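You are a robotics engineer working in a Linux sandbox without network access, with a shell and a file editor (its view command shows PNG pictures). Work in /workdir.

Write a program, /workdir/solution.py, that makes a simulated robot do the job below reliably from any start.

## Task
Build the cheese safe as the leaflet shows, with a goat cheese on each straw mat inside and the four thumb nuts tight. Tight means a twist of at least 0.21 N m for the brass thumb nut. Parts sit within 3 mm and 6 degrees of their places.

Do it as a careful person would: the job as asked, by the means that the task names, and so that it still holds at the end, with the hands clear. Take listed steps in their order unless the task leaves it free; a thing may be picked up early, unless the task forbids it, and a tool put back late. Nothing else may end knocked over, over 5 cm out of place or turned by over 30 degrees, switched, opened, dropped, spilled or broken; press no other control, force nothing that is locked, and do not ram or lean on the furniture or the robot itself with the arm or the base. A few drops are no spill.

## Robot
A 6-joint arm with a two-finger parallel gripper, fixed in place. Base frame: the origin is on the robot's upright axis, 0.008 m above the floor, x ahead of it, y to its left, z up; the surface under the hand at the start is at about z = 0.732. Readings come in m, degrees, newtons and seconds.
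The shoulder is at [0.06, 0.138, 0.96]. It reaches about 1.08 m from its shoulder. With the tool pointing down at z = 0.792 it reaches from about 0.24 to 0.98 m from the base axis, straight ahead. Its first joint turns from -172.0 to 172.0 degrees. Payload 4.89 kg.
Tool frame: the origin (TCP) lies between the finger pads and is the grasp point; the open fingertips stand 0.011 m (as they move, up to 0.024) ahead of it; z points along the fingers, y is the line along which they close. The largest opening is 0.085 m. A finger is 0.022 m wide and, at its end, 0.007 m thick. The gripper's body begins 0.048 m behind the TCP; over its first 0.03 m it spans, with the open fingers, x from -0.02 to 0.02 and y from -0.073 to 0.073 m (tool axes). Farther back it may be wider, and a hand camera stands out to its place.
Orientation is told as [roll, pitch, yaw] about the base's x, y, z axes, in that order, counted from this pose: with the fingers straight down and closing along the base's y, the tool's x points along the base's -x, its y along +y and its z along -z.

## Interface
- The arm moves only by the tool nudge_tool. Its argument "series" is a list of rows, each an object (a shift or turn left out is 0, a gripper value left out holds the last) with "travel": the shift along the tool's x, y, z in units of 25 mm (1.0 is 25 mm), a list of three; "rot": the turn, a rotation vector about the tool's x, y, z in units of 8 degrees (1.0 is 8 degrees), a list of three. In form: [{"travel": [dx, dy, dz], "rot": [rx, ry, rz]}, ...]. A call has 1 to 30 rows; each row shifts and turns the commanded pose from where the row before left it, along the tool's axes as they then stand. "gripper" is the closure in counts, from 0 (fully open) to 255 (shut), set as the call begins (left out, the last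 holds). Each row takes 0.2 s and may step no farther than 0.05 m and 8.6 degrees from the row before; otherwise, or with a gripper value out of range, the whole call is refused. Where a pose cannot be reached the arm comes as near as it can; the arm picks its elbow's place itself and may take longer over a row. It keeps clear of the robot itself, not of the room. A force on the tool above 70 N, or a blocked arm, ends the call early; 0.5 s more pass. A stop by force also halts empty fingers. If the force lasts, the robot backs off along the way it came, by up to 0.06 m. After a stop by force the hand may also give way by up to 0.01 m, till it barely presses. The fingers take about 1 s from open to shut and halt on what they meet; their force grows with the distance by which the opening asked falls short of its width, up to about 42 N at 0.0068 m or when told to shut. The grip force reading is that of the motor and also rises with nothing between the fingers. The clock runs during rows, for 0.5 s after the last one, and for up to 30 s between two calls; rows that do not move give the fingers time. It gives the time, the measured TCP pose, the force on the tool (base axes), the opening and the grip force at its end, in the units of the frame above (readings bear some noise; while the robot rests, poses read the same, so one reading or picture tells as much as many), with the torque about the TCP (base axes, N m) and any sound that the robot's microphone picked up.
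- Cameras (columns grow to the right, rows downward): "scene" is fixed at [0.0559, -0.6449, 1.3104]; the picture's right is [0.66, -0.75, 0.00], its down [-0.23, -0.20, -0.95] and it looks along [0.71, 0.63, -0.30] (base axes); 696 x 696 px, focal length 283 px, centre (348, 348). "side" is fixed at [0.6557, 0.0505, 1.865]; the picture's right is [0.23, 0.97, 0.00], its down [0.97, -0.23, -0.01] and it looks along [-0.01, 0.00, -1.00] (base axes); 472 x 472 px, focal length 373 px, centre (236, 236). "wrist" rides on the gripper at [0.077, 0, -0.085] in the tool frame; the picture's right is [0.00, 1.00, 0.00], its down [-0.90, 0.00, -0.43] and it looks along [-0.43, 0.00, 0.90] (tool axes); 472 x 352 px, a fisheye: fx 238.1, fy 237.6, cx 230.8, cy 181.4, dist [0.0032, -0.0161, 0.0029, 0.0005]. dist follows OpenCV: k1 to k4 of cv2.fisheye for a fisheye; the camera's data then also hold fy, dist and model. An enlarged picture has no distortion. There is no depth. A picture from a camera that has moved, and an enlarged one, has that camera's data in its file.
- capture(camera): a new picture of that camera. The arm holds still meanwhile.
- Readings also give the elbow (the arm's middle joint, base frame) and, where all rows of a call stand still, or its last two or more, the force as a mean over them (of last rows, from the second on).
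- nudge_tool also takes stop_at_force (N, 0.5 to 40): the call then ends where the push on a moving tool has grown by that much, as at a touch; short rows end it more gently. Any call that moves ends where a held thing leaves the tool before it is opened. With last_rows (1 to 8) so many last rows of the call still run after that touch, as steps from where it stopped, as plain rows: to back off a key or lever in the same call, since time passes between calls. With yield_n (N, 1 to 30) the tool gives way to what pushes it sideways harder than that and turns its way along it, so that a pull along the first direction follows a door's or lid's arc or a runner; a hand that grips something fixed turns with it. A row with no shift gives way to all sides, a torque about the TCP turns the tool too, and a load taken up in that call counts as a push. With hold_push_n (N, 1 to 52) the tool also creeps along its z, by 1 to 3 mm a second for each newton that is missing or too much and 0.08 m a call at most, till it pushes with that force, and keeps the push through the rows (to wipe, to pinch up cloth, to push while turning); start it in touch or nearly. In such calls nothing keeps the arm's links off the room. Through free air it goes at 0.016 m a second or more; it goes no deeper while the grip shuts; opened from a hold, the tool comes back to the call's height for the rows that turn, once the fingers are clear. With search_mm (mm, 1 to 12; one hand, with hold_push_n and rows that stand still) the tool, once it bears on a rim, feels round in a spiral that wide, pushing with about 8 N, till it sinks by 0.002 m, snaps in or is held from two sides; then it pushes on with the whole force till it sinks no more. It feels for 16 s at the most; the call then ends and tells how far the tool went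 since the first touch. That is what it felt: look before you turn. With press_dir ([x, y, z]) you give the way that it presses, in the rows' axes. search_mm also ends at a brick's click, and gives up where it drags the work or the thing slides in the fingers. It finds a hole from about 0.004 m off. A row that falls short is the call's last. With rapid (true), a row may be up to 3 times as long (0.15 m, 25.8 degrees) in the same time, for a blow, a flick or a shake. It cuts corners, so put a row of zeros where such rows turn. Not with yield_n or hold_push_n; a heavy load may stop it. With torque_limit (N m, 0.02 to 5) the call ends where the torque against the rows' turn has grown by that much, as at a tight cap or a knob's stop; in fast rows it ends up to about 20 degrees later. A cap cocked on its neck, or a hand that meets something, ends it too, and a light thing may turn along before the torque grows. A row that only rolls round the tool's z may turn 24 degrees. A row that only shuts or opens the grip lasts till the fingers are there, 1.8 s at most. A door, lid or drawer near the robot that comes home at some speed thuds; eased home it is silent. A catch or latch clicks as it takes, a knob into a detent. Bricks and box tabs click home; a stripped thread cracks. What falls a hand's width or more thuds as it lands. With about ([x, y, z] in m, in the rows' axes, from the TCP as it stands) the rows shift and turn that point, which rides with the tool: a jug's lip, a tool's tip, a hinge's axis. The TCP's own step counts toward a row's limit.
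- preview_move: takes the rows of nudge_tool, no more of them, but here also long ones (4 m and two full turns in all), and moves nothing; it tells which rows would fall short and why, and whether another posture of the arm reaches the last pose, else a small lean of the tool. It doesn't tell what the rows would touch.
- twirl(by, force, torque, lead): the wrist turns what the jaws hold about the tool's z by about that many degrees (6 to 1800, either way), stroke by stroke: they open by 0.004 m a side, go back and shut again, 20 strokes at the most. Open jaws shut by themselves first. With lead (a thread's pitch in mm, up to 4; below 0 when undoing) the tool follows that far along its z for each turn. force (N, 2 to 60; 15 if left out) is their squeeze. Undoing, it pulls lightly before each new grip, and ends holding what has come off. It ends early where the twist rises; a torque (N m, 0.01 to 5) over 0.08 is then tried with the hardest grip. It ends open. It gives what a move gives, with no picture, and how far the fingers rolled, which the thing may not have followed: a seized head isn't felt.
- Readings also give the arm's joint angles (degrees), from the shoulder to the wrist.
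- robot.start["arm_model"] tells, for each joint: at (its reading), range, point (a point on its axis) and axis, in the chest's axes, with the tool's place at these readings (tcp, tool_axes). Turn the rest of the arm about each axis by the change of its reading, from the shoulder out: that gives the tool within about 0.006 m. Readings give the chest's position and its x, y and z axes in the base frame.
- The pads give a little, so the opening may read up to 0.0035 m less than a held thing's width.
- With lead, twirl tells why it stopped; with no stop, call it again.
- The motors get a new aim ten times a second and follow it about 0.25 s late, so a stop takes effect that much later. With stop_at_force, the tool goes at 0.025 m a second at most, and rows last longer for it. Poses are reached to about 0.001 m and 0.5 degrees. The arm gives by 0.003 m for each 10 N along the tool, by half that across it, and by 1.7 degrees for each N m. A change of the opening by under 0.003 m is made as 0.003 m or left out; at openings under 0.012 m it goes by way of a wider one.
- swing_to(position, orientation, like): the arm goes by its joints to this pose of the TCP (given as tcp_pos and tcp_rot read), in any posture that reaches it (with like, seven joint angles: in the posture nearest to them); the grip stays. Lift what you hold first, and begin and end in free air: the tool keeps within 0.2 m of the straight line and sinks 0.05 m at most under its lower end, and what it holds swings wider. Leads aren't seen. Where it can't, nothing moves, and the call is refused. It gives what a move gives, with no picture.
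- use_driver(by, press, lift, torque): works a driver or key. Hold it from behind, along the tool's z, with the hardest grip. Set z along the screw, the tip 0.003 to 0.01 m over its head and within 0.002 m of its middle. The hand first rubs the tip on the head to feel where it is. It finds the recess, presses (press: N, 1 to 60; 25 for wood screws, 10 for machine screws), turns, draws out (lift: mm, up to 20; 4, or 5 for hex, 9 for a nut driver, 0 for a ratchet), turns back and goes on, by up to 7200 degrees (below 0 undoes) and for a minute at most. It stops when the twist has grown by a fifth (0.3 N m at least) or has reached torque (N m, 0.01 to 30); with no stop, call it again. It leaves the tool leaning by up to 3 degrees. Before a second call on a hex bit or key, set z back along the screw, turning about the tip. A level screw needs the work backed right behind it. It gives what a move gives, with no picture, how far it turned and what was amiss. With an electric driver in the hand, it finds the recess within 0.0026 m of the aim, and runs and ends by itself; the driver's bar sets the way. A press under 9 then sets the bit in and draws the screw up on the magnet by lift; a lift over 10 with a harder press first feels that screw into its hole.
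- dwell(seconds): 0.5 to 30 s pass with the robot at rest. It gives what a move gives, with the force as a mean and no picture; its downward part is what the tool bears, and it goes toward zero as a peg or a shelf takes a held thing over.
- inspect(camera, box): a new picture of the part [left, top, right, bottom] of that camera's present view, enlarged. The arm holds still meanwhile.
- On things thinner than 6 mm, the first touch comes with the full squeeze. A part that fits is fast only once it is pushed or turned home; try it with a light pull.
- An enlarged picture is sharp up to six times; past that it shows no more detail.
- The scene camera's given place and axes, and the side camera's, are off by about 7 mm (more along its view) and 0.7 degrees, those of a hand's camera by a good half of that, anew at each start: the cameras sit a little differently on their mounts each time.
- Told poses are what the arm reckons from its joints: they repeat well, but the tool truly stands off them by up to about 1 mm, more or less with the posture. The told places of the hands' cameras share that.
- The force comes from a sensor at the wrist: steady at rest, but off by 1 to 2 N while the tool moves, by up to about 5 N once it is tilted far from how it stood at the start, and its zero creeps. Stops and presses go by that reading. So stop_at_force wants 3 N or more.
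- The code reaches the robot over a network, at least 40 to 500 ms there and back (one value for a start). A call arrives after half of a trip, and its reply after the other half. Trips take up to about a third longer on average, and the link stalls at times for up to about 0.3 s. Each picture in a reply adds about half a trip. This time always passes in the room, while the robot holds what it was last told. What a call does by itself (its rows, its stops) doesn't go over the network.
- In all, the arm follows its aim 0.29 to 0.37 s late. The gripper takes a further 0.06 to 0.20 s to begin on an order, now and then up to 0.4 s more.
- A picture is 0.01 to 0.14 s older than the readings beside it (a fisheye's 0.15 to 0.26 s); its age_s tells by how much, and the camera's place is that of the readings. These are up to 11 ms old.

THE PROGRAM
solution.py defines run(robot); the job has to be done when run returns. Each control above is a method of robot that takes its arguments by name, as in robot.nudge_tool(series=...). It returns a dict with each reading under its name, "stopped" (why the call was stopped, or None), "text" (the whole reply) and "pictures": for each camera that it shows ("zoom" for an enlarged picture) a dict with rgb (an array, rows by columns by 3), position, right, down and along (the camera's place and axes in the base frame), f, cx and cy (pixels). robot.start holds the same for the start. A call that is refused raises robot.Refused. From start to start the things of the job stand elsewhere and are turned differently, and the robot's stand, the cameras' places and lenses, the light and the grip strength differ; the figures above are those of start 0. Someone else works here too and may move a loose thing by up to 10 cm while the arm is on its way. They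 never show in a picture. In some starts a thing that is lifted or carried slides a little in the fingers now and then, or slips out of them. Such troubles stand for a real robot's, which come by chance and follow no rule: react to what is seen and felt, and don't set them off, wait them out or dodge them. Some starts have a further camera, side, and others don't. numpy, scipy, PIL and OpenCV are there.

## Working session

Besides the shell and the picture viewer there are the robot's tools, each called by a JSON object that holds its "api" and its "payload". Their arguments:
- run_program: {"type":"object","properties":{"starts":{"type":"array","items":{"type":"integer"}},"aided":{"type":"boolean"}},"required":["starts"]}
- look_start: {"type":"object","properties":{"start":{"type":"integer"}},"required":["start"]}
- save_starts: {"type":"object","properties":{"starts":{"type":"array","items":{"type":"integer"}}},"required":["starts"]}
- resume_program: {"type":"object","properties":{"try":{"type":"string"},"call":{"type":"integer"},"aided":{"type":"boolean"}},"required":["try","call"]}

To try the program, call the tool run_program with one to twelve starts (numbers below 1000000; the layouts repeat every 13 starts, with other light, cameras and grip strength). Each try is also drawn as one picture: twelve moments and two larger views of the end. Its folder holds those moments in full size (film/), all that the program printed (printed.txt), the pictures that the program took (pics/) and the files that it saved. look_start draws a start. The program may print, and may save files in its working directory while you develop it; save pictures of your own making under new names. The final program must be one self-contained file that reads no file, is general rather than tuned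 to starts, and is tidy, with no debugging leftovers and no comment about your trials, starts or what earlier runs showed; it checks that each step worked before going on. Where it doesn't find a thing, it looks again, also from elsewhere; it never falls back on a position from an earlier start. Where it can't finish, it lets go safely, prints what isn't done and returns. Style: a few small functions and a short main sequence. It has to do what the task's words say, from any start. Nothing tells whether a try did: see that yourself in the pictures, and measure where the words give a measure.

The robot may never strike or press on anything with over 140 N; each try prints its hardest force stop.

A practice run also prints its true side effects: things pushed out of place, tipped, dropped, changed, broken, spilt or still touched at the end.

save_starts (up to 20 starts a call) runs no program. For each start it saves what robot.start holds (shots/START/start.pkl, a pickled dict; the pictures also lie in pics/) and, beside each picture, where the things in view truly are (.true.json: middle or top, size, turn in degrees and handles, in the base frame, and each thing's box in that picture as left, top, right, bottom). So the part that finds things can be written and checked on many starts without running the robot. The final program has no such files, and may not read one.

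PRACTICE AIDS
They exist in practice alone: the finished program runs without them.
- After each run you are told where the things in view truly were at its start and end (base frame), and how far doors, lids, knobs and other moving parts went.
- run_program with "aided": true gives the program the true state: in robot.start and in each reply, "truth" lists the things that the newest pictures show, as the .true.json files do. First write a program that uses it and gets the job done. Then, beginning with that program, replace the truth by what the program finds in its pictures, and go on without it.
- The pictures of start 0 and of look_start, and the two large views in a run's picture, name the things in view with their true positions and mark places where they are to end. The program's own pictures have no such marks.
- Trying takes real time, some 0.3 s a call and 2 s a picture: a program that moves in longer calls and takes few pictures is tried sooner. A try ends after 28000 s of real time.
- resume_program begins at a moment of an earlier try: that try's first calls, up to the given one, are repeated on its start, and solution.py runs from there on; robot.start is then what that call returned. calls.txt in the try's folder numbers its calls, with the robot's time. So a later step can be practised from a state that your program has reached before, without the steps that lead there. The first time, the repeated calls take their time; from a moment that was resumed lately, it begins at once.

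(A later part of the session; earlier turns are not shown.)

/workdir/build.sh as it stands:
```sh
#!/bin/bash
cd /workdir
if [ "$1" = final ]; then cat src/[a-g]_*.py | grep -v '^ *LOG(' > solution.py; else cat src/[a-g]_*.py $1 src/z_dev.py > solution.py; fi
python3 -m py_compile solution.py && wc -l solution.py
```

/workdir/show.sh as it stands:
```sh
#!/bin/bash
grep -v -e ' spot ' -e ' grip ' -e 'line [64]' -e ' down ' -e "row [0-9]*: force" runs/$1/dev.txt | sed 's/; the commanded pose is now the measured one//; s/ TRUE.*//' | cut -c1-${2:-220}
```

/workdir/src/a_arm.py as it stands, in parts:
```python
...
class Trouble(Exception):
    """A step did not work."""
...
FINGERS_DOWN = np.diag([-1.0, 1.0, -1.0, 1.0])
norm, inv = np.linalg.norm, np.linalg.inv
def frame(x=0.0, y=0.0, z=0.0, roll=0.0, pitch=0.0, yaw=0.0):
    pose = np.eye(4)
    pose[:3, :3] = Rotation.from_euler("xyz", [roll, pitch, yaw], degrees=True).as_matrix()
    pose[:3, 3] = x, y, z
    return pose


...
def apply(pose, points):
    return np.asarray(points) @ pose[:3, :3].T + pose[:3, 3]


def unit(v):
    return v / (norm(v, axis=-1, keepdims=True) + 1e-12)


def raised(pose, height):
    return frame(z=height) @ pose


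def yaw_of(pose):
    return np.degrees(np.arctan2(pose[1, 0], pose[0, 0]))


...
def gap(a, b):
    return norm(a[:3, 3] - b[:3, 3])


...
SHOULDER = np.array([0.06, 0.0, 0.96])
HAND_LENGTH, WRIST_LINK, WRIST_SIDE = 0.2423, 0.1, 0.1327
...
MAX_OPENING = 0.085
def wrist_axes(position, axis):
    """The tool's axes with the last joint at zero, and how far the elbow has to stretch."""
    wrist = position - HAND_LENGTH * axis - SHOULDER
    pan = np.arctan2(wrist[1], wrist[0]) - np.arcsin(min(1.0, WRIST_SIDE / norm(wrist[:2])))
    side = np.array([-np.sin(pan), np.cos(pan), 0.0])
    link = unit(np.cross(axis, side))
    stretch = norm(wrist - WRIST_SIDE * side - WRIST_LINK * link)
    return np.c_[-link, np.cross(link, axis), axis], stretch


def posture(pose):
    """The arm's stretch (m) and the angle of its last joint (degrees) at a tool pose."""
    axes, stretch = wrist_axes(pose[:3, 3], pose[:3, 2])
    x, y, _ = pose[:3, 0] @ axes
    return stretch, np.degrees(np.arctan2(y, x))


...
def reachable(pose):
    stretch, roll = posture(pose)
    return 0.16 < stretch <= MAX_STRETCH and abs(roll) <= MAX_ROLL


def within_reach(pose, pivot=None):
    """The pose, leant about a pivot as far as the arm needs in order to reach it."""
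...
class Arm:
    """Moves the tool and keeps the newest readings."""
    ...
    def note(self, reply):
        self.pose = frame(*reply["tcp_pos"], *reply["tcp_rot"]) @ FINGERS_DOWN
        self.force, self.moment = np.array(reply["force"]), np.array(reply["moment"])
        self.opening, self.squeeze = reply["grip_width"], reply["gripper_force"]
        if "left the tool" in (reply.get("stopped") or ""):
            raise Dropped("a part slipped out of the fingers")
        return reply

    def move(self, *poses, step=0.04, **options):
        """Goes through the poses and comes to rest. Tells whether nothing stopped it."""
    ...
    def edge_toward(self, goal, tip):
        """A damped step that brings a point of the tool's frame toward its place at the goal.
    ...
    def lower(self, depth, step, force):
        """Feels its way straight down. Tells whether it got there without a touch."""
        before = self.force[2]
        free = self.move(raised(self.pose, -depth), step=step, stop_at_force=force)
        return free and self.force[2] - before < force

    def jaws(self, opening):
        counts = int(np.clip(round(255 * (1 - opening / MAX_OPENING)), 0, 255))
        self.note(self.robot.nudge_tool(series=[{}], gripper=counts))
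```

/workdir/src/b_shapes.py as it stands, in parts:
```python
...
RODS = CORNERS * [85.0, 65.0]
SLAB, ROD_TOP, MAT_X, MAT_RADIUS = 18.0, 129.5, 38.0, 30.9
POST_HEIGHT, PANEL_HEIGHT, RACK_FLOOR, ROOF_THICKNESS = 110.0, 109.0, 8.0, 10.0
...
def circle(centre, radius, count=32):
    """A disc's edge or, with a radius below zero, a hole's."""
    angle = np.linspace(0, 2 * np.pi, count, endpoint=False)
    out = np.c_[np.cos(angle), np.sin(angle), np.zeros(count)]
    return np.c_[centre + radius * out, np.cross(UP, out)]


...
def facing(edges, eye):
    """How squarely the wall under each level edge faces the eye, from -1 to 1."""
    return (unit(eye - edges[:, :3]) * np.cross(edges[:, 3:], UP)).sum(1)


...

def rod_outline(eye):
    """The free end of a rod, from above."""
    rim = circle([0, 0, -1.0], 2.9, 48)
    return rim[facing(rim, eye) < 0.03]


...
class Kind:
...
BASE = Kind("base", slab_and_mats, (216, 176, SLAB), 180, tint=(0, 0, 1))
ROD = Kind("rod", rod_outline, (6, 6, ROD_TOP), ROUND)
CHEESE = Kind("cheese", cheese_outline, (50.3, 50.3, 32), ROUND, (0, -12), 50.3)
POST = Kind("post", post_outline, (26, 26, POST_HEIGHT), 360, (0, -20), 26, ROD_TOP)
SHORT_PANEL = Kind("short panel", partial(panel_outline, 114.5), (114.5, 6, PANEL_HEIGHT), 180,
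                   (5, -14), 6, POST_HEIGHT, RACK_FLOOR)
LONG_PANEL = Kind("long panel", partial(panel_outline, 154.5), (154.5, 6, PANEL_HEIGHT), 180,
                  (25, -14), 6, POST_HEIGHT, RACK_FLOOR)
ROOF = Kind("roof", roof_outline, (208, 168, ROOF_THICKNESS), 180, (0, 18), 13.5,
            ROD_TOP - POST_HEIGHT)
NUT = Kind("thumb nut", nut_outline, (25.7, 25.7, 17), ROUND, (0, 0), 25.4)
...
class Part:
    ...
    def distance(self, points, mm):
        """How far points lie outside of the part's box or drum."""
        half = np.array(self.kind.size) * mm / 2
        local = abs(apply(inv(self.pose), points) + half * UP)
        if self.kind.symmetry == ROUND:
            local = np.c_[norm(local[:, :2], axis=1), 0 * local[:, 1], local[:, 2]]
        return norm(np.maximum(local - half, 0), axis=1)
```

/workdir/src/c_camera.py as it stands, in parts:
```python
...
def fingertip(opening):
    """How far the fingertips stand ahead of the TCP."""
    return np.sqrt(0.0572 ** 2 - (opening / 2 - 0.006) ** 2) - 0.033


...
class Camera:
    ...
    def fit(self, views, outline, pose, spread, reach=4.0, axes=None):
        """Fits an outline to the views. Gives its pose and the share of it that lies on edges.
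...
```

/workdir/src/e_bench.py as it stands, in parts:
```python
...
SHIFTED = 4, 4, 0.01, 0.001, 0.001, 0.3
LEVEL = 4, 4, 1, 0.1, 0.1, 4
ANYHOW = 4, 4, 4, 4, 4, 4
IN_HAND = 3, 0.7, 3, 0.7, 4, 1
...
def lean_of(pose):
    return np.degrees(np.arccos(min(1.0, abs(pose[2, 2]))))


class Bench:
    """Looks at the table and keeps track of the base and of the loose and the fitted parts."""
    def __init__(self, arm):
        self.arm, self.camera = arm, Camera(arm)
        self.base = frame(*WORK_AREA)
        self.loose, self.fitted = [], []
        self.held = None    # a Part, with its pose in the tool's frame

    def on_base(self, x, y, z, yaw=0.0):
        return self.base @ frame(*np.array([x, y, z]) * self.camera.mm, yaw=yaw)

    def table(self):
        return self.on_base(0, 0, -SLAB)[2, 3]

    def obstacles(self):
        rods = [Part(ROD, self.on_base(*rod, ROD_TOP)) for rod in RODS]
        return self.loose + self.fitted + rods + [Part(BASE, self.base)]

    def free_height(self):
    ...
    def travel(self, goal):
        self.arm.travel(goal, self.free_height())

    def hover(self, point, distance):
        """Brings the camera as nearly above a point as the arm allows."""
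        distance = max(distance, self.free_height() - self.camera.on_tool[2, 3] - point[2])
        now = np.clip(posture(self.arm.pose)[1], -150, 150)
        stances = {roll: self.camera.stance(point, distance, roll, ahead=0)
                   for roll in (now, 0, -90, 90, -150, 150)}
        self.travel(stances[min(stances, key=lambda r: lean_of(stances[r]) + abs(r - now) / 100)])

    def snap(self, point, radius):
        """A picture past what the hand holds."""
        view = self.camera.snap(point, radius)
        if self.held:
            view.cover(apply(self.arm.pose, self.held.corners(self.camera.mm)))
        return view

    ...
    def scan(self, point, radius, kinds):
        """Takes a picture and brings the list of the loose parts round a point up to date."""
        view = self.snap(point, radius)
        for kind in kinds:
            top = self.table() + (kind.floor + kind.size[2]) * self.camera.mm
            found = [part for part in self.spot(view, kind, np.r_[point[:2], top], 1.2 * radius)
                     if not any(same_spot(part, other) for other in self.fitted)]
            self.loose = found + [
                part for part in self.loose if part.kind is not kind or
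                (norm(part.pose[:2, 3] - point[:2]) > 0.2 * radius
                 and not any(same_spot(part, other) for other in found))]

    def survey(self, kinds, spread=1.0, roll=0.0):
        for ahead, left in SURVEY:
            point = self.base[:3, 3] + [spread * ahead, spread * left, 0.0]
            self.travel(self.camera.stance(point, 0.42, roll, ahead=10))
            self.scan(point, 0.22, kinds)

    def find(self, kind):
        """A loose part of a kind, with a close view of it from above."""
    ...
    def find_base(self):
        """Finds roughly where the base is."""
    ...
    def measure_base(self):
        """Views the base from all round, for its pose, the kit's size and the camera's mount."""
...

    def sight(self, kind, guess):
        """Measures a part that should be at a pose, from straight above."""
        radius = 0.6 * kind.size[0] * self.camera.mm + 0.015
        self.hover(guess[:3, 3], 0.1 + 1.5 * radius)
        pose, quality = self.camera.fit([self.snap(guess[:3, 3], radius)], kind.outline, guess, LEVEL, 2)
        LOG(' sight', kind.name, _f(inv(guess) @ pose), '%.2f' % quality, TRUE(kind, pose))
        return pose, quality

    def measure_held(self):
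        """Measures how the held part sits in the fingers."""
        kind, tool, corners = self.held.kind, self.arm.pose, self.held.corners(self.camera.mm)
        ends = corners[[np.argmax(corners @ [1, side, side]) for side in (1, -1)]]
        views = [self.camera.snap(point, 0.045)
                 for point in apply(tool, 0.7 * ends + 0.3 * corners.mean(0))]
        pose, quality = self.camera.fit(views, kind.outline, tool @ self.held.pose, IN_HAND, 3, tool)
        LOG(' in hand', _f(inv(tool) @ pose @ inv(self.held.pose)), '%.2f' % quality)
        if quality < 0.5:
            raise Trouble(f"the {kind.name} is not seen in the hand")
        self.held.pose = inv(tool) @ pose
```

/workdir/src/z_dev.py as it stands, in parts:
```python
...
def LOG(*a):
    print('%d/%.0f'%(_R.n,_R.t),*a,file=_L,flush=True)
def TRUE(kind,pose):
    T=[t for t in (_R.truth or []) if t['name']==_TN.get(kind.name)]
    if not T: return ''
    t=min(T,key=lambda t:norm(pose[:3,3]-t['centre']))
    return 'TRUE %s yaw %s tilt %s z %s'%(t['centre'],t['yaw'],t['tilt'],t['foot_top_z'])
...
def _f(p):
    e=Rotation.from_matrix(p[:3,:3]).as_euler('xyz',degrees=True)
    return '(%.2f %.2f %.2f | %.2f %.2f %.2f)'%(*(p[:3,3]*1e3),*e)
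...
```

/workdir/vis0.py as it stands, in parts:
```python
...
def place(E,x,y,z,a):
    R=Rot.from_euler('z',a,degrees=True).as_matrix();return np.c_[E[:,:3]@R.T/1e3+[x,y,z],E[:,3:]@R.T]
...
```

View /workdir/pics/m.png

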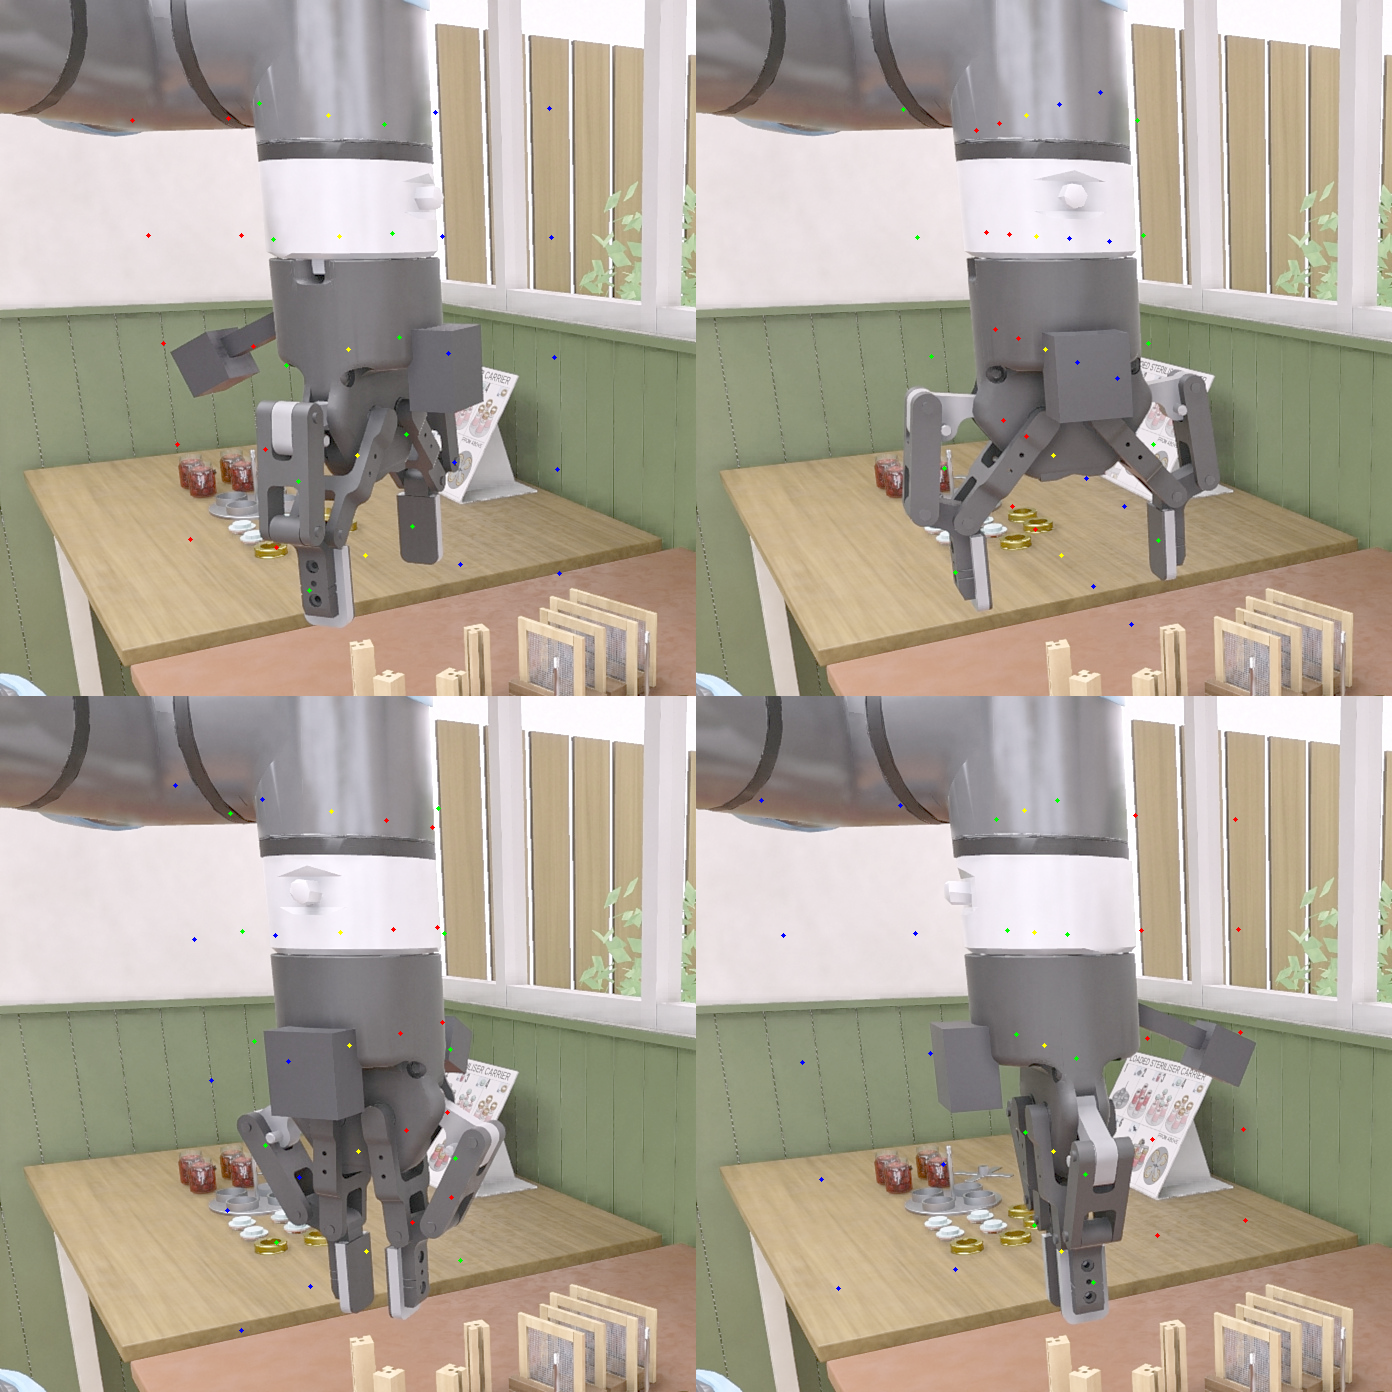

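```bash
cd /workdir && for s in 0 3 4 7 8; do echo == $s; ./show.sh 015_start$s 170 | awk '/take post/{p=1} /take short/{p=0} p' | grep -e 'in hand' -e 'line' -e lower -e search -e 'sight rod' | head -24; done | cut -c1-150 | head -75
```

```text
== 0
95/215  in hand (-0.51 -0.45 -0.22 | 0.12 -0.11 0.48) 0.85
99/222    line 2.5 [[-0.13, 0.19, 2.71], [-0.25, 0.31, 2.68]] [-0.01  0.05 -0.27]
101/236   lower False 6.0 [0.3 0.1 1.1] [-0.05  0.04  0.01] (-0.32 0.09 5.58 | -0.05 0.01 0.27)
102/243   search -1.2 [-0.3  0.1  1.1] [-0.01 -0.12  0.01] (0.92 -2.52 -1.12 | 0.35 0.11 0.17)
110/256  sight rod (-0.70 0.36 1.78 | -0.00 0.00 -0.00) 1.00 
123/279  in hand (-0.18 -0.98 0.20 | -0.51 0.12 0.06) 0.92
127/285    line 2.5 [[-0.07, -0.09, 2.99], [0.02, -0.18, 3.15]] [-0.34 -0.02  0.21]
128/288   lower False 115.1 [0.  0.  1.7] [-0.04 -0.08  0.01] (-0.37 -0.83 107.46 | 0.24 -0.12 -0.21)
129/299   search 29.4 [-0.1 -0.1  0.5] [ 0.01 -0.02  0.01] (0.06 -1.82 27.46 | 0.44 0.28 -0.21)
131/302   lower False 25.0 [-0.8 -0.2 -0.4] [-0.05 -0.1   0.01] (0.63 -0.70 23.37 | -0.26 0.18 -0.21)
132/312   search 5.6 [ 0.2  0.1 -0.1] [-0.08  0.    0.02] (-0.52 -2.81 5.26 | 0.44 -0.12 -0.11)
134/314   lower False 10.7 [-1.7 -1.7 -1.9] [-0.04 -0.03  0.  ] (-0.30 -0.96 9.96 | -0.06 0.28 -0.11)
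135/324   search -1.5 [-0.3  0.3  0.5] [-0.06 -0.08  0.  ] (-0.68 -1.02 -1.45 | 0.44 0.38 -0.51)
143/336  sight rod (0.59 0.90 1.34 | -0.00 0.00 -0.00) 0.98 
156/360  in hand (0.47 -0.37 0.50 | 0.05 0.14 0.10) 0.87
160/366    line 2.5 [[0.04, 0.1, 2.61], [0.06, 0.08, 2.69]] [-0.18  0.    0.05]
163/381   lower False 6.0 [-1.1 -0.4  0.7] [ 0.03 -0.14  0.01] (0.49 0.38 5.64 | -0.10 -0.18 -0.05)
164/388   search -0.8 [-0.9  0.   1.1] [-0.01 -0.17  0.01] (0.45 0.95 -0.76 | 0.20 -0.08 -0.45)
172/400  sight rod (0.02 -1.23 -0.31 | 0.00 -0.00 0.00) 0.44 
185/421  in hand (-0.15 -0.29 -0.05 | -0.33 0.17 0.24) 0.91
189/427    line 2.5 [[0.38, 0.13, 2.5], [0.38, 0.14, 2.74]] [ 0.34  0.23 -0.01]
190/429   lower False 128.7 [-0.1  0.6  0.4] [-0.07 -0.07  0.01] (0.06 -0.67 120.11 | 0.34 -0.13 0.01)
191/443   search 43.0 [-0.1 -0.2 -0.8] [-0.11 -0.01  0.01] (2.76 -1.10 40.10 | 0.14 -0.23 0.01)
193/446   lower False 36.1 [-2.9  1.8 -1.7] [-0.06  0.01 -0.01] (2.07 -0.40 33.70 | -0.16 -0.33 0.11)
== 3
95/202  in hand (0.18 -0.01 1.43 | -0.07 0.11 -0.48) 0.97
99/209    line 2.5 [[-0.0, 0.51, 2.58], [0.1, 0.4, 2.65]] [ 0.02 -0.12  0.22]
102/225   lower False -1.0 [0.  0.2 0.6] [-0.04 -0.03  0.01] (0.35 -0.42 -0.99 | 0.12 -0.02 -0.22)
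110/238  sight rod (0.19 0.01 1.26 | 0.00 0.00 -0.00) 0.98 
124/265  in hand (-0.38 -0.24 -0.47 | -0.16 -0.32 -0.10) 0.93
128/272    line 2.5 [[-0.59, -0.42, 3.16], [-0.46, -0.56, 3.0]] [ 0.11 -0.21  0.29]
129/275   lower False 116.0 [-0.5  0.3 -0.2] [-0.03 -0.09  0.04] (-0.34 -0.10 120.57 | -0.21 0.22 -0.29)
130/285   search 38.8 [ 0.   0.1 -0.4] [ 0.01 -0.01  0.01] (-0.16 -1.06 40.37 | 0.19 -0.29 -0.29)
132/290   lower False 15.7 [-0.6 -0.3 -0.5] [-0.06 -0.13  0.  ] (0.60 0.31 16.27 | -0.01 -0.19 0.21)
133/311   search -1.1 [-0.7 -7.2  9.4] [ 0.05 -0.08 -0.02] (-1.75 -2.63 -1.13 | 0.29 -0.09 0.21)
141/325  sight rod (-1.68 1.35 2.44 | 0.00 0.00 -0.00) 0.98 
154/349  in hand (-1.05 0.06 1.01 | 0.34 0.38 -0.07) 0.97
158/356    line 2.5 [[0.29, 0.4, 2.49], [0.29, 0.39, 2.66]] [-0.33 -0.03  0.01]
159/357   lower False 127.4 [-0.4  0.  -0.4] [-0.1  -0.09 -0.01] (-0.19 -0.27 132.36 | 0.33 0.07 -0.01)
160/370   search 50.8 [-1.1 -0.7 -0.6] [ 0.01 -0.1   0.  ] (-2.16 0.39 52.78 | 0.13 -1.03 0.09)
162/375   lower False 36.0 [-0.6 -0.6 -1.3] [-0.06 -0.1  -0.02] (-0.43 0.34 37.46 | 0.13 -0.03 0.09)
163/397   search -1.3 [ 1.  -1.1 -0.5] [ 0.02 -0.03  0.02] (-4.98 4.73 -1.33 | -0.67 -0.33 -1.22)
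171/410  sight rod (0.35 -1.72 -0.09 | 0.00 0.00 0.00) 0.52 
184/434  in hand (-0.42 0.14 -0.71 | 0.14 0.38 -0.16) 0.95
188/441    line 2.5 [[-0.66, -0.36, 2.37], [-0.79, -0.24, 2.28]] [ 0.17 -0.03 -0.27]
189/442   lower False 128.7 [-0.5 -0.5  0.1] [ 0.   -0.16  0.  ] (0.29 -0.38 133.72 | 0.07 0.27 0.26)
190/460   search 128.5 [-3.   1.7  6.3] [ 0.1   0.15 -0.02] (-2.99 -1.03 133.52 | -0.33 -0.33 -0.63)
191/461   lower False 128.8 [-0.3  0.5 -0.1] [-0.03 -0.01  0.01] (-3.62 -0.26 133.82 | -0.43 -0.33 -0.03)
192/479   search 128.4 [1.5 2.6 6. ] [ 0.21 -0.14  0.  ] (-3.43 2.16 133.42 | -0.53 0.77 -0.75)
== 4
96/201  in hand (-0.50 -0.14 -0.42 | -0.33 -0.10 0.01) 0.87
100/208    line 2.5 [[0.26, 0.14, 2.02], [0.42, -0.03, 2.21]] [ 0.36 -0.04  0.36]
103/223   lower False 6.6 [-0.8  0.   0.5] [ 0.04 -0.13  0.03] (0.24 -0.23 6.72 | 0.04 -0.26 -0.35)
104/227   search -0.5 [-1.3  0.3  0.4] [-0.04 -0.21  0.01] (0.61 0.65 -0.49 | 0.04 -0.06 -0.35)
112/240  sight rod (0.24 0.34 1.79 | -0.00 0.00 -0.00) 1.00 
125/262  in hand (0.38 -0.08 -0.61 | -0.17 0.14 -0.15) 0.81
129/268    line 2.5 [[-0.72, -0.03, 2.89], [-0.81, 0.06, 2.68]] [-0.33  0.14 -0.2 ]
130/271   lower False 116.0 [-0.1  0.9  0.8] [-0.17 -0.05  0.02] (0.01 0.67 117.18 | -0.13 0.33 0.20)
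131/282   search 36.5 [-0.4 -0.1  0.2] [ 0.   -0.09  0.03] (-0.26 0.07 36.88 | 0.36 -0.17 0.20)
133/288   lower False -0.3 [-1.   0.2  0.5] [-0.07 -0.13  0.02] (0.67 0.93 -0.32 | -0.04 0.13 -0.30)
141/300  sight rod (-0.10 -0.13 1.56 | -0.00 -0.00 -0.00) 0.98 
154/325  in hand (0.72 -0.07 0.19 | -0.11 -0.28 -0.10) 0.92
158/332    line 2.5 [[0.42, -0.63, 2.9], [0.44, -0.65, 2.79]] [-0.05 -0.18  0.05]
160/345   lower False 18.1 [ 0.2 -1.2 -0.7] [ 0.   -0.04 -0.01] (0.68 0.14 18.25 | 0.05 -0.12 0.05)
161/354   search -0.3 [-0.3 -0.5  1. ] [ 0.15 -0.06  0.02] (-0.31 -0.10 -0.35 | -0.05 -0.52 0.15)
169/366  sight rod (0.27 0.17 1.61 | 0.00 0.00 -0.00) 1.00 
182/388  in hand (-0.54 0.01 -0.20 | 0.58 0.30 -0.35) 0.93
186/395    line 2.5 [[-0.55, 0.29, 2.84], [-0.55, 0.29, 2.87]] [ 0.02  0.09 -0.  ]
189/412   lower False -0.5 [-0.1  0.1  0.7] [-0.04 -0.06  0.04] (0.18 -0.70 -0.55 | 0.09 0.12 0.00)
== 7
95/224  in hand (0.24 0.55 0.09 | 0.32 -0.03 0.13) 0.93
99/231    line 2.5 [[0.42, -0.2, 2.56], [0.55, -0.33, 2.48]] [-0.03  0.15  0.31]
101/245   lower False 5.9 [-0.4 -0.2  0.4] [-0.01 -0.02  0.01] (-0.15 0.92 5.49 | -0.16 0.03 -0.31)
102/251   search 5.6 [ 0.5 -0.3  0. ] [0.04 0.08 0.01] (0.61 -0.41 5.20 | 0.14 0.33 -0.31)
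```

```bash
cd /workdir && for s in 0 3 4 7 8; do echo == $s; ./show.sh 015_start$s 170 | awk '/grooves/{p=1} /take roof/{p=0} p' | grep -e 'in hand' -e 'line' -e lower -e grooves -e take| awk '/lower/{c++; if(c>1) next} /line/{c=0} {print}' | head -24; done | cut -c1-150
```

```text
== 0
202/473   grooves -0.40 0.48 -0.33 span -108.56
208/488  take short panel (852.60 189.59 838.55 | 0.27 -1.29 93.46) (0.17 -0.35 -1.56 | 0.27 -1.29 0.53) 0.67 1.00
215/501  in hand (0.11 -0.60 -1.65 | 0.00 -0.11 -0.26) 0.95
219/508    line 2.5 [[-0.38, -0.15, 4.41], [-0.37, -0.26, 4.09]] [0.37 0.15 0.06]
220/509   lower False 109.9 [-0.6 -0.4  0. ] [-0.1  -0.03 -0.04] (0.86 -0.17 102.64 | -0.47 0.15 -0.06)
230/585  in hand (1.86 0.26 0.97 | 0.44 -2.80 -0.05) 0.63
234/591    line 2.5 [[0.37, -0.3, 4.55], [0.36, -0.19, 4.84]] [-0.09 -0.15 -0.06]
235/592   lower False 114.6 [-0.1  1.2 -0.8] [-0.17 -0.01  0.01] (0.07 -0.34 106.99 | 0.10 -0.15 0.16)
245/670  in hand (3.21 0.09 1.03 | -1.17 -1.96 -0.09) 0.71
249/676    line 2.5 [[0.04, -0.3, 2.05], [0.04, -0.35, 2.63]] [ 0.02 -0.31  0.03]
250/680   lower False 92.9 [0.  0.5 0. ] [-0.08  0.    0.01] (-0.42 -0.11 86.72 | -0.03 -0.71 -0.03)
== 3
205/533   grooves 1.06 1.02 -0.32 span -109.83
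211/542  take short panel (596.18 500.83 861.07 | 0.07 0.04 107.69) (-0.19 0.05 -0.58 | 0.07 0.04 0.04) 0.97 0.98
218/556  in hand (1.55 -0.02 -2.72 | 0.11 0.02 0.45) 0.91
222/563    line 2.5 [[-0.16, 0.3, 3.02], [-0.12, -0.57, 3.27]] [-0.3  -0.11  0.42]
223/564   lower False 112.6 [-0.1 -0.3 -0.3] [ 0.02 -0.07  0.01] (-0.01 -0.69 116.98 | 0.30 -0.20 -0.42)
236/629   grooves -0.19 -0.65 1.43 span -109.63
242/642  take short panel (637.82 514.02 861.43 | 0.20 -0.05 107.71) (-0.15 0.06 -0.10 | 0.20 -0.05 0.05) 0.99 0.98
249/655  in hand (1.01 0.07 -2.47 | 0.14 -0.52 0.47) 0.93
253/662    line 2.5 [[-0.18, -0.02, 2.43], [-0.17, -0.2, 2.3]] [0.03 0.06 0.09]
254/663   lower False 112.1 [ 0.1 -0.3 -0.3] [0.05 0.01 0.  ] (-0.22 0.04 116.51 | 0.07 -0.14 -0.09)
264/746  in hand (4.35 0.40 1.49 | 1.70 0.60 -0.72) 0.54
268/753    line 2.5 [[0.32, 0.73, 2.82], [0.35, 0.22, 3.57]] [ 0.04 -0.37  0.24]
269/756   lower False 97.0 [ 0.  -0.3  0.2] [0.03 0.   0.  ] (-0.78 0.17 100.82 | -0.04 -0.36 -0.25)
279/833  in hand (0.57 -0.78 0.01 | -0.11 -5.82 1.04) 0.62
283/840    line 2.5 [[0.66, -0.4, 2.76], [0.66, -0.53, 3.08]] [ 0.03 -0.16  0.06]
284/842   lower False 96.7 [ 0.3 -0.7 -0.4] [ 0.1   0.04 -0.03] (0.32 -0.31 100.54 | -0.04 -0.15 -0.06)
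== 4
197/423   grooves -0.13 0.31 0.55 span -109.14
203/437  take short panel (676.63 616.18 851.34 | 0.08 -0.18 59.12) (-0.01 0.08 -0.37 | 0.08 -0.18 0.00) 1.00 1.00
210/449  in hand (0.78 0.18 -0.57 | -0.13 -0.27 -0.04) 0.96
214/456    line 2.5 [[0.09, -0.68, 2.27], [0.1, -0.99, 2.06]] [0.26 0.09 0.16]
216/469   lower False 0.6 [0.1 0.2 1.3] [-0.07 -0.07  0.03] (-0.10 0.38 0.58 | -0.26 -0.01 -0.15)
224/482   grooves 0.11 0.39 -0.06 span -109.59
230/497  take short panel (712.88 594.63 850.62 | 0.08 -1.05 59.14) (0.01 0.06 -1.04 | 0.08 -1.05 0.02) 1.00 1.00
237/510  in hand (0.12 -0.03 2.32 | -0.14 1.42 0.10) 0.96
241/516    line 2.5 [[0.06, 0.01, 2.14], [0.07, -0.16, 1.97]] [0.06 0.08 0.09]
242/518   lower False 107.5 [-0.6 -0.3  0.5] [ 0.   -0.13  0.03] (0.55 0.40 108.58 | -0.06 -0.22 -0.09)
252/582  in hand (-0.69 0.02 1.62 | 0.60 -1.36 -0.11) 0.53
256/588    line 2.5 [[-0.23, 0.13, 1.77], [-0.27, 0.75, 2.17]] [-0.34 -0.18 -0.31]
257/591   lower False 101.5 [-0.4  1.6  1.5] [ 0.24 -0.27  0.17] (0.24 0.51 102.57 | 0.14 -0.18 0.31)
267/648  in hand (-2.65 -0.15 -1.17 | 1.10 0.27 0.49) 0.72
271/655    line 2.5 [[-0.39, 0.44, 2.51], [-0.35, -0.31, 2.34]] [-0.44  0.09  0.38]
272/659   lower False 90.6 [-1.2  0.1  0.5] [ 0.13 -0.23  0.07] (0.24 -0.53 91.47 | 0.25 -0.19 -0.17)
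== 7
226/564   grooves 1.97 1.45 0.33 span -110.58
232/575  take short panel (489.59 651.63 848.70 | 0.09 -0.17 72.56) (-0.11 0.18 -0.60 | 0.09 -0.17 -0.04) 1.00 1.00
239/588  in hand (-0.36 0.15 1.00 | -0.01 0.05 -0.27) 0.87
243/595    line 2.5 [[0.59, -0.15, 2.24], [0.6, -0.41, 2.21]] [-0.27  0.03  0.14]
245/608   lower False -2.4 [-0.6 -0.5  0.6] [ 0.08 -0.04  0.02] (1.29 -0.44 -2.25 | 0.27 0.03 -0.14)
253/622   grooves -1.11 -0.67 0.03 span -110.03
259/635  take short panel (526.54 640.20 848.42 | 0.00 -0.10 72.61) (-0.22 0.18 -0.69 | 0.00 -0.10 0.01) 1.00 1.00
266/648  in hand (0.78 0.30 -0.26 | -0.05 0.01 -0.04) 0.93
270/655    line 2.5 [[0.19, -0.76, 2.5], [0.16, -0.33, 2.3]] [ 0.2   0.1  -0.23]
272/668   lower False -1.0 [-0.3 -0.3  0.4] [ 0.05 -0.1   0.01] (0.35 -0.10 -0.97 | -0.20 -0.00 0.23)
280/682   grooves 1.32 -1.66 0.43 span -149.22
286/696  take long panel (563.75 628.45 848.88 | 0.07 -0.22 72.64) (-0.03 0.03 -0.02 | 0.07 -0.22 0.02) 1.00 1.00
293/708  in hand (0.48 0.09 -1.00 | 0.18 0.03 0.15) 0.92
297/716    line 2.5 [[-0.1, 0.04, 1.58], [-0.08, -0.37, 1.89]] [-0.   -0.12  0.16]
299/728   lower False 0.2 [-0.2 -0.5  0.6] [ 0.14 -0.07  0.  ] (-0.20 -0.08 0.17 | 0.00 -0.12 -0.16)
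307/742   grooves -1.20 1.14 0.03 span -149.47
313/753  take long panel (600.76 616.75 849.83 | 0.12 -1.35 72.56) (-0.20 0.26 0.58 | 0.12 -1.35 -0.08) 1.00 1.00
320/766  in hand (0.55 0.36 0.52 | 0.10 0.09 0.21) 0.92
324/773    line 2.5 [[0.02, 0.81, 3.4], [0.04, 0.25, 3.04]] [0.11 0.14 0.23]
326/786   lower False 0.0 [-0.7 -0.3  0.2] [-0.01 -0.1   0.02] (0.35 -0.14 0.02 | -0.11 -0.06 -0.13)
== 8
202/435   grooves -0.86 1.44 0.18 span -109.25
208/445  take short panel (675.75 542.43 854.41 | -0.26 0.08 70.93) (0.16 0.03 -0.76 | -0.26 0.08 0.02) 0.96 0.95
215/457  in hand (0.37 0.08 -1.99 | 0.05 1.44 -0.98) 0.86
219/463    line 2.5 [[-0.67, 0.6, 2.67], [-0.66, 0.46, 2.93]] [ 0.09 -0.14  0.07]
220/465   lower False 108.2 [-1.   0.1 -0.1] [-0.04 -0.15  0.01] (-0.81 0.65 103.30 | -0.10 -0.44 -0.07)
230/496  in hand (1.23 -0.30 -2.53 | -0.48 0.56 -0.03) 0.59
234/502    line 2.5 [[-1.72, 0.61, 4.3], [-1.72, 0.7, 4.46]] [ 0.01 -0.08 -0.05]
235/505   lower False 89.3 [-10.6  -0.8   6. ] [-0.08 -0.19 -0.1 ] (-3.61 0.40 85.24 | -0.10 0.22 -0.15)
245/551  in hand (0.28 -0.26 -3.49 | -0.88 -1.61 -0.24) 0.59
249/557    line 2.5 [[-0.32, -0.37, 2.86], [-0.32, -0.52, 3.53]] [ 0.43 -0.38  0.08]
250/561   lower False 84.4 [-1.  -0.9  0. ] [ 0.1  -0.14  0.01] (-1.03 1.64 80.58 | -0.45 -0.67 -0.18)
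```

```bash
cd /workdir && cp -r src src_v1 && python3 - <<'E'
import re
def sub(f,a,b):
    s=open('src/'+f).read();assert a in s,(f,a);open('src/'+f,'w').write(s.replace(a,b,1))
sub('a_arm.py','''    """The tool's axes with the last joint at zero, and how far the elbow has to stretch."""
    wrist = position - HAND_LENGTH * axis - SHOULDER
    pan = np.arctan2(wrist[1], wrist[0]) - np.arcsin(min(1.0, WRIST_SIDE / norm(wrist[:2])))
    side = np.array([-np.sin(pan), np.cos(pan), 0.0])
    link = unit(np.cross(axis, side))
    stretch = norm(wrist - WRIST_SIDE * side - WRIST_LINK * link)
    return np.c_[-link, np.cross(link, axis), axis], stretch
''','''    """The tool's axes with the last joint at zero, and the places of the three wrist joints."""
    wrist = position - HAND_LENGTH * axis
    x, y, _ = wrist - SHOULDER
    pan = np.arctan2(y, x) - np.arcsin(min(1.0, WRIST_SIDE / np.hypot(x, y)))
    side = np.array([-np.sin(pan), np.cos(pan), 0.0])
    link = unit(np.cross(axis, side))
    joints = np.cumsum([wrist, -WRIST_LINK * link, -WRIST_SIDE * side], axis=0)
    return np.c_[-link, np.cross(link, axis), axis], joints
''')
sub('a_arm.py','''    axes, stretch = wrist_axes(pose[:3, 3], pose[:3, 2])
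    x, y, _ = pose[:3, 0] @ axes
    return stretch, np.degrees(np.arctan2(y, x))
''','''    axes, joints = wrist_axes(pose[:3, 3], pose[:3, 2])
    x, y, _ = pose[:3, 0] @ axes
    return norm(joints[2] - SHOULDER), np.degrees(np.arctan2(y, x))
''')
sub('b_shapes.py','''def rod_outline(eye):
    """The free end of a rod, from above."""
    rim = circle([0, 0, -1.0], 2.9, 48)
    return rim[facing(rim, eye) < 0.03]
''','''def rod_tips(eye):
    rims = np.vstack([circle([*rod, ROD_TOP - 1], 2.9, 48) for rod in RODS])
    return rims[facing(rims, eye) < 0.03]
''')
sub('b_shapes.py','Kind("rod", rod_outline,','Kind("rod", None,')
sub('b_shapes.py','''        return norm(np.maximum(local - half, 0), axis=1)
''','''        return norm(np.maximum(local - half, 0), axis=1)


@dataclass
class Seat:
    """Where a part belongs on the base (x, y, z, yaw), and the corners that it is set by."""
    kind: Kind
    place: tuple
    corners: tuple


POST_SEATS = [Seat(POST, (*RODS[k], POST_HEIGHT, 180 + 90 * k), (k - 2, k)) for k in range(4)]
SEATS = ([Seat(CHEESE, (side * MAT_X, 0, CHEESE.size[2]), (0, 2)) for side in (1, -1)]
         + POST_SEATS
         + [Seat(kind, (*(RODS[k] + RODS[k - 1]) / 2, PANEL_HEIGHT, 90 + 90 * k), (k - 1, k))
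            for kind, k in ((SHORT_PANEL, 0), (SHORT_PANEL, 2), (LONG_PANEL, 1), (LONG_PANEL, 3))]
         + [Seat(ROOF, (0, 0, POST_HEIGHT + ROOF_THICKNESS), (0, 1, 2, 3))]
         + [Seat(NUT, (*RODS[k], ROD_TOP + NUT.size[2]), (k,)) for k in range(4)])
''')
sub('e_bench.py','''        self.loose, self.fitted = [], []
''','''        self.loose = []
        self.done = []      # the seats that are filled
''')
sub('e_bench.py','''    def obstacles(self):
        rods = [Part(ROD, self.on_base(*rod, ROD_TOP)) for rod in RODS]
        return self.loose + self.fitted + rods + [Part(BASE, self.base)]
''','''    def fitted(self):
        return [Part(seat.kind, self.on_base(*seat.place)) for seat in self.done]

    def obstacles(self):
        rods = [Part(ROD, self.on_base(*rod, ROD_TOP)) for rod in RODS]
        return self.loose + self.fitted() + rods + [Part(BASE, self.base)]
''')
sub('e_bench.py','for other in self.fitted)]','for other in self.fitted())]')
sub('e_bench.py','''    def sight(self, kind, guess):
        """Measures a part that should be at a pose, from straight above."""
        radius = 0.6 * kind.size[0] * self.camera.mm + 0.015
        self.hover(guess[:3, 3], 0.1 + 1.5 * radius)
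        pose, quality = self.camera.fit([self.snap(guess[:3, 3], radius)], kind.outline, guess, LEVEL, 2)
        LOG(' sight', kind.name, _f(inv(guess) @ pose), '%.2f' % quality, TRUE(kind, pose))
        return pose, quality
''','''    def view_from_above(self, kind, pose):
        radius = 0.6 * kind.size[0] * self.camera.mm + 0.015
        self.hover(pose[:3, 3], 0.1 + 1.5 * radius)
        return self.snap(pose[:3, 3], radius)

    def sight(self, kind, guess, reach=2.0):
        """Measures a part that should be at a pose."""
        pose, quality = self.camera.fit([self.view_from_above(kind, guess)], kind.outline, guess, LEVEL, reach)
        LOG(' sight', kind.name, _f(inv(guess) @ pose), '%.2f' % quality, TRUE(kind, pose))
        return pose, quality

    def track_base(self, corners):
        """Brings the base's pose up to date by the tips of its rods. Gives the views of them."""
        for _ in range(3):
            views = [self.view_from_above(POST, self.on_base(*RODS[k], ROD_TOP)) for k in corners]
            base, quality = self.camera.fit(views, rod_tips, self.base, SHIFTED, 2)
            LOG(' track', corners, _f(inv(self.base) @ base), '%.2f' % quality)
            if quality > 0.8:
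                self.base = base
                return views
            before = self.base
            self.find_base()
            if before[:3, 0] @ self.base[:3, 0] < 0:
                self.base = self.base @ frame(yaw=180)
            self.base = self.sight(BASE, self.base, 6)[0]
        raise Trouble("the rods are not to be seen")
''')
s=open('src/e_bench.py').read()
s=s[:s.index('    def measure_held')]+'''    def measure_held(self):
        """Measures how the held part sits in the fingers, in which it may have slid or swung."""
        kind, tool, corners = self.held.kind, self.arm.pose, self.held.corners(self.camera.mm)
        ends = corners[[np.argmax(corners @ [1, side, side]) for side in (1, -1)]]
        views = [self.camera.snap(point, 0.045)
                 for point in apply(tool, 0.7 * ends + 0.3 * corners.mean(0))]
        best, expected = 0.0, self.held.pose
        for x, z, pitch in sorted(product((0, -4, 4), (0, 5, -5, 10), (0, -4, 4, -9, 9)), key=norm):
            guess = tool @ frame(x / 1000, 0, z / 1000, pitch=pitch) @ expected
            pose, quality = self.camera.fit(views, kind.outline, guess, IN_HAND, 3, tool)
            if quality > best:
                best, self.held.pose = quality, inv(tool) @ pose
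            if best > 0.85:
                break
        LOG(' in hand', _f(self.held.pose @ inv(expected)), '%.2f' % best, x, z, pitch)
        if best < 0.6:
            self.held.pose = expected
            raise Trouble(f"the {kind.name} is not seen in the hand")


'''
open('src/e_bench.py','w').write(s)
E
cat > src/f_work.py <<'E'
# ---------------------------------------------------------------- choosing a grip

def hand_balls(opening):
    """Balls (centre, radius) that fill the fingers, knuckles, palm, body, cable box and camera."""
    tip, pad = 1000 * fingertip(opening), 500 * opening
    blocks = (((-7.5, -2.5, 2.5, 7.5), (pad + 3.5,), tip - np.arange(3.5, 40, 5), 3.7),
              ((-7, 7), (pad + 12,), (tip - 45,), 13), ((-7, 7), (33 + pad / 1.4,), (-72, -55), 14),
              ((0,), (0, 22), (-68, -90), 22), ((0,), (0,), (-120, -150, -180), 42),
              ((-45,), (8,), (-93, -112), 16), ((58, 83), (0,), (-100,), 22))
    return np.array([(x, side * y, z, radius) for *grid, radius in blocks
                     for x, y, z in product(*grid) for side in (1, -1)]) / 1000


def awkwardness(bench, tool, lift, hand):
    """A cost that grows as the hand comes near to things or to the end of its roll."""
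    if not (reachable(tool) and reachable(raised(tool, lift))):
        return np.inf
    centres = np.r_[apply(tool, hand[:, :3]), wrist_axes(tool[:3, 3], tool[:3, 2])[1]]
    radii = np.r_[hand[:, 3], [0.065] * 3]
    gaps = [thing.distance(centres, bench.camera.mm) for thing in bench.obstacles()]
    gaps = (np.r_[gaps, [centres[:, 2] - bench.table()]] - radii).min(1)
    crowding = (30 * np.exp(-gaps / 0.006) + 300 * (gaps < 0.0005)).sum()
    return crowding + (posture(tool)[1] / 100) ** 2


def twins(kind, pose):
    """The poses that a part can be turned to about its z without a change."""
    return [pose @ frame(yaw=turn) for turn in range(0, 360, kind.symmetry)]


def plan_grip(bench, part, seat, opening):
    """The tool's pose to take a part, and the part's pose in the tool once it is gripped."""
    kind, mm, hand = part.kind, bench.camera.mm, hand_balls(opening)
    behind = fingertip(kind.width * mm) - 0.011
    lowest, best = np.inf, None
    for lean in sorted(range(-50, 51, 5), key=abs):
        for yaw in range(0, 360, 90 if kind is POST else kind.symmetry):
            if abs(lean) >= lowest:
                return best
            grip = (frame(yaw=yaw) @ FINGERS_DOWN
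                    @ frame(kind.pinch[0] * mm, 0, -kind.pinch[1] * mm, pitch=lean) @ frame(z=-behind))
            foot = frame(z=-kind.size[2] * mm, yaw=yaw)
            to_seat = min(awkwardness(bench, goal @ grip, kind.entry * mm + 0.02, hand)
                          for goal in twins(kind, bench.on_base(*seat.place)))
            for rock in (0, -1.5, 1.5, -3, 3) if kind.floor else (0,):
                tool = part.pose @ foot @ frame(roll=rock) @ inv(foot) @ grip
                cost = abs(lean) + 4 * abs(rock) + to_seat + awkwardness(bench, tool, 0.03, hand)
                if cost < lowest:
                    lowest, best = cost, (tool, inv(grip))
                    LOG('   grip', lean, yaw, rock, '%.1f %.1f' % (cost, to_seat))
    if best is None:
        raise Trouble(f"the {kind.name} is out of reach")
    return best


# ---------------------------------------------------------------- taking and seating parts

def levelled(pose):
    return frame(*pose[:3, 3], yaw=yaw_of(pose)) if lean_of(pose) < 5 else pose


def take(bench, seat):
    """Finds a part for a seat and grips it."""
    arm, camera, kind = bench.arm, bench.camera, seat.kind
    width = kind.width * camera.mm
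    part, from_above = bench.find(kind)
    tool, in_hand = plan_grip(bench, part, seat, width + 0.014)
    arm.jaws(width + 0.014)
    bench.travel(within_reach(raised(tool, 0.04)))
    views = [from_above, bench.snap(part.pose[:3, 3], 0.6 * kind.size[0] * camera.mm + 0.015)]
    pose, quality = camera.fit(views, kind.outline, part.pose, ANYHOW)
    still = camera.fit(views[1:], kind.outline, pose, SHIFTED, 1)[1]
    LOG(' take', kind.name, _f(pose), _f(inv(part.pose) @ pose), '%.2f %.2f' % (quality, still), TRUE(kind, pose))
    if still < 0.55:
        raise Trouble(f"the {kind.name} has moved")
    tool = levelled(pose) @ inv(part.pose) @ tool
    arm.move(raised(tool, 0.03))
    free = arm.move(tool, step=0.005, stop_at_force=6)
    LOG(' down', free, _f(inv(tool) @ arm.pose), arm.force)
    if not free and gap(arm.pose, tool) > 0.003:
        raise Trouble(f"the fingers met something beside the {kind.name}")
    arm.jaws(width - 0.0025 if kind is CHEESE else 0.0)
    LOG(' shut', arm.opening, width, arm.squeeze, arm.force)
    if abs(arm.opening - width) > 0.004:
        raise Trouble(f"the fingers missed the {kind.name}")
    bench.loose.remove(part)
    bench.held = Part(kind, in_hand)
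    arm.move(raised(arm.pose, 0.025), step=0.008)


def sight_seat(bench, seat):
    """Measures where a part has to go: a panel goes by the grooves as its posts really stand."""
    views = bench.track_base(seat.corners)
    goal, grooves = bench.on_base(*seat.place), []
    if seat.kind not in (SHORT_PANEL, LONG_PANEL):
        return goal
    for corner, view in zip(seat.corners, views):
        post, q = bench.camera.fit([view], post_outline, bench.on_base(*POST_SEATS[corner].place), LEVEL, 2)
        both = apply(post, np.eye(3)[:2] * 10 * bench.camera.mm)
        grooves.append(min(apply(inv(goal), both), key=norm))
    (x, y, _), (dx, dy, _) = np.mean(grooves, 0), grooves[0] - grooves[1]
    LOG('  grooves %.2f %.2f %.2f span %.2f' % (x * 1e3, y * 1e3, np.degrees(dy / dx), dx / bench.camera.mm), q)
    return goal @ frame(x, y, yaw=np.degrees(dy / dx))


def height_over(bench, goal):
    """How far the held part's foot is above where it would be at a pose."""
    foot = [0, 0, -bench.held.kind.size[2] * bench.camera.mm]
    return (apply(bench.arm.pose @ bench.held.pose, foot) - apply(goal, foot))[2]


def line_up(bench, goal, *heights):
    """Brings the held part's foot over its place, with a correction at each of some heights."""
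    foot = bench.held.corners(bench.camera.mm)[1::2].mean(0)
    for height in heights:
        bench.arm.edge_toward(raised(goal, height) @ inv(bench.held.pose), foot)


def work_down(bench, goal):
    """Lowers the held part to a pose. Where it catches, it is lifted and tried a little beside."""
    arm, kind = bench.arm, bench.held.kind
    entry = kind.entry * bench.camera.mm
    caught_at, tries = entry, 0
    for _ in range(40):
        inward = 0.0006 if kind is POST and caught_at < 0.05 else 0.0
        dx, dy, _ = apply(frame(yaw=137.5 * tries), [0.0003 * np.sqrt(tries), 0, 0]) + inward
        line_up(bench, goal @ frame(dx, dy), caught_at + 0.005, caught_at + 0.003)
        LOG('   line', _f(inv(goal) @ arm.pose @ bench.held.pose @ frame(z=-kind.size[2] * bench.camera.mm)))
        free = arm.lower(0.012, 0.0005, 3.5)
        if free and kind is POST and height_over(bench, goal) > 0.02:
            free = arm.lower(height_over(bench, goal) - 0.01, 0.002, 6)
        elif free:
            free = arm.lower(height_over(bench, goal) + 0.008, 0.002 if entry > 0.05 else 0.0005, 5)
        height = height_over(bench, goal)
        LOG('  lower', tries, free, '%.1f' % (height / bench.camera.mm), arm.force, arm.moment, _f(inv(goal) @ arm.pose @ bench.held.pose @ frame(z=-kind.size[2] * bench.camera.mm)), TRUE(kind, arm.pose @ bench.held.pose))
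        if height < 0.003:
            return
        tries = tries + 1 if height > caught_at - 0.004 else 0
        caught_at = height
        if tries > 14:
            break
        if height > entry - 0.008:
            arm.move(raised(arm.pose, 0.008), step=0.004)
            bench.measure_held()
            caught_at = entry
    raise Trouble(f"the {kind.name} does not go into its place")


def seat_part(bench, goal):
    """Carries the held part to its seat and lowers it until it rests there."""
    kind, mm = bench.held.kind, bench.camera.mm
    hand, grip = hand_balls(kind.width * mm + 0.01), inv(bench.held.pose)
    goal = min(twins(kind, goal), key=lambda pose: awkwardness(bench, pose @ grip, kind.entry * mm, hand))
    bench.travel(within_reach(raised(goal @ grip, kind.entry * mm + 0.02)))
    bench.measure_held()
    bench.arm.move(raised(goal, kind.entry * mm + 0.009) @ inv(bench.held.pose))
    work_down(bench, goal)
    if kind is POST:
        line_up(bench, goal @ frame(-0.001, -0.001), height_over(bench, goal) + 0.0005)
        LOG('  outward', bench.arm.force, _f(inv(goal) @ bench.arm.pose @ bench.held.pose))


def let_go(bench):
    arm = bench.arm
    arm.jaws(min(arm.opening + 0.012, MAX_OPENING))
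    bench.held = None
    arm.move(within_reach(raised(arm.pose, 0.04)), step=0.01)


def check_seated(bench, seat):
    """Looks whether the part sits in its place. If not, it counts as loose again."""
    pose, quality = bench.sight(seat.kind, raised(bench.on_base(*seat.place), -0.009 if seat.kind is NUT else 0))
    bench.done.append(seat)


def tighten(bench):
    arm = bench.arm
    for _ in range(4):
        reply = arm.note(arm.robot.twirl(by=1800, force=15, torque=0.3, lead=1.0))
        LOG(' twirl', reply["text"].split('\n')[10:], _f(arm.pose), TRUE(NUT, arm.pose))
        if reply["stopped"]:
            break


def fit_part(bench, seat):
    for _ in range(5):
        try:
            goal = sight_seat(bench, seat)
            take(bench, seat)
            seat_part(bench, goal)
            if seat.kind is NUT:
                tighten(bench)
            let_go(bench)
            return check_seated(bench, seat)
        except Trouble as trouble:
            print(f"Trying again: {trouble}.")
            LOG('TROUBLE', trouble)
            if "no loose" in str(trouble):
                raise
            if bench.held and not isinstance(trouble, Dropped):
                raise
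            if isinstance(trouble, Dropped):
                LOG('DROP', seat.kind.name, _f(bench.arm.pose))
            let_go(bench)
    raise Trouble(f"a {seat.kind.name} could not be fitted")


def run(robot):
    bench = Bench(Arm(robot))
    try:
        bench.measure_base()
        bench.survey({seat.kind for seat in SEATS})
        for seat in SEATS:
            fit_part(bench, seat)
    except Trouble as trouble:
        print(f"Not finished: {trouble}.")


E
./build.sh
```

```text
1009 solution.py
```

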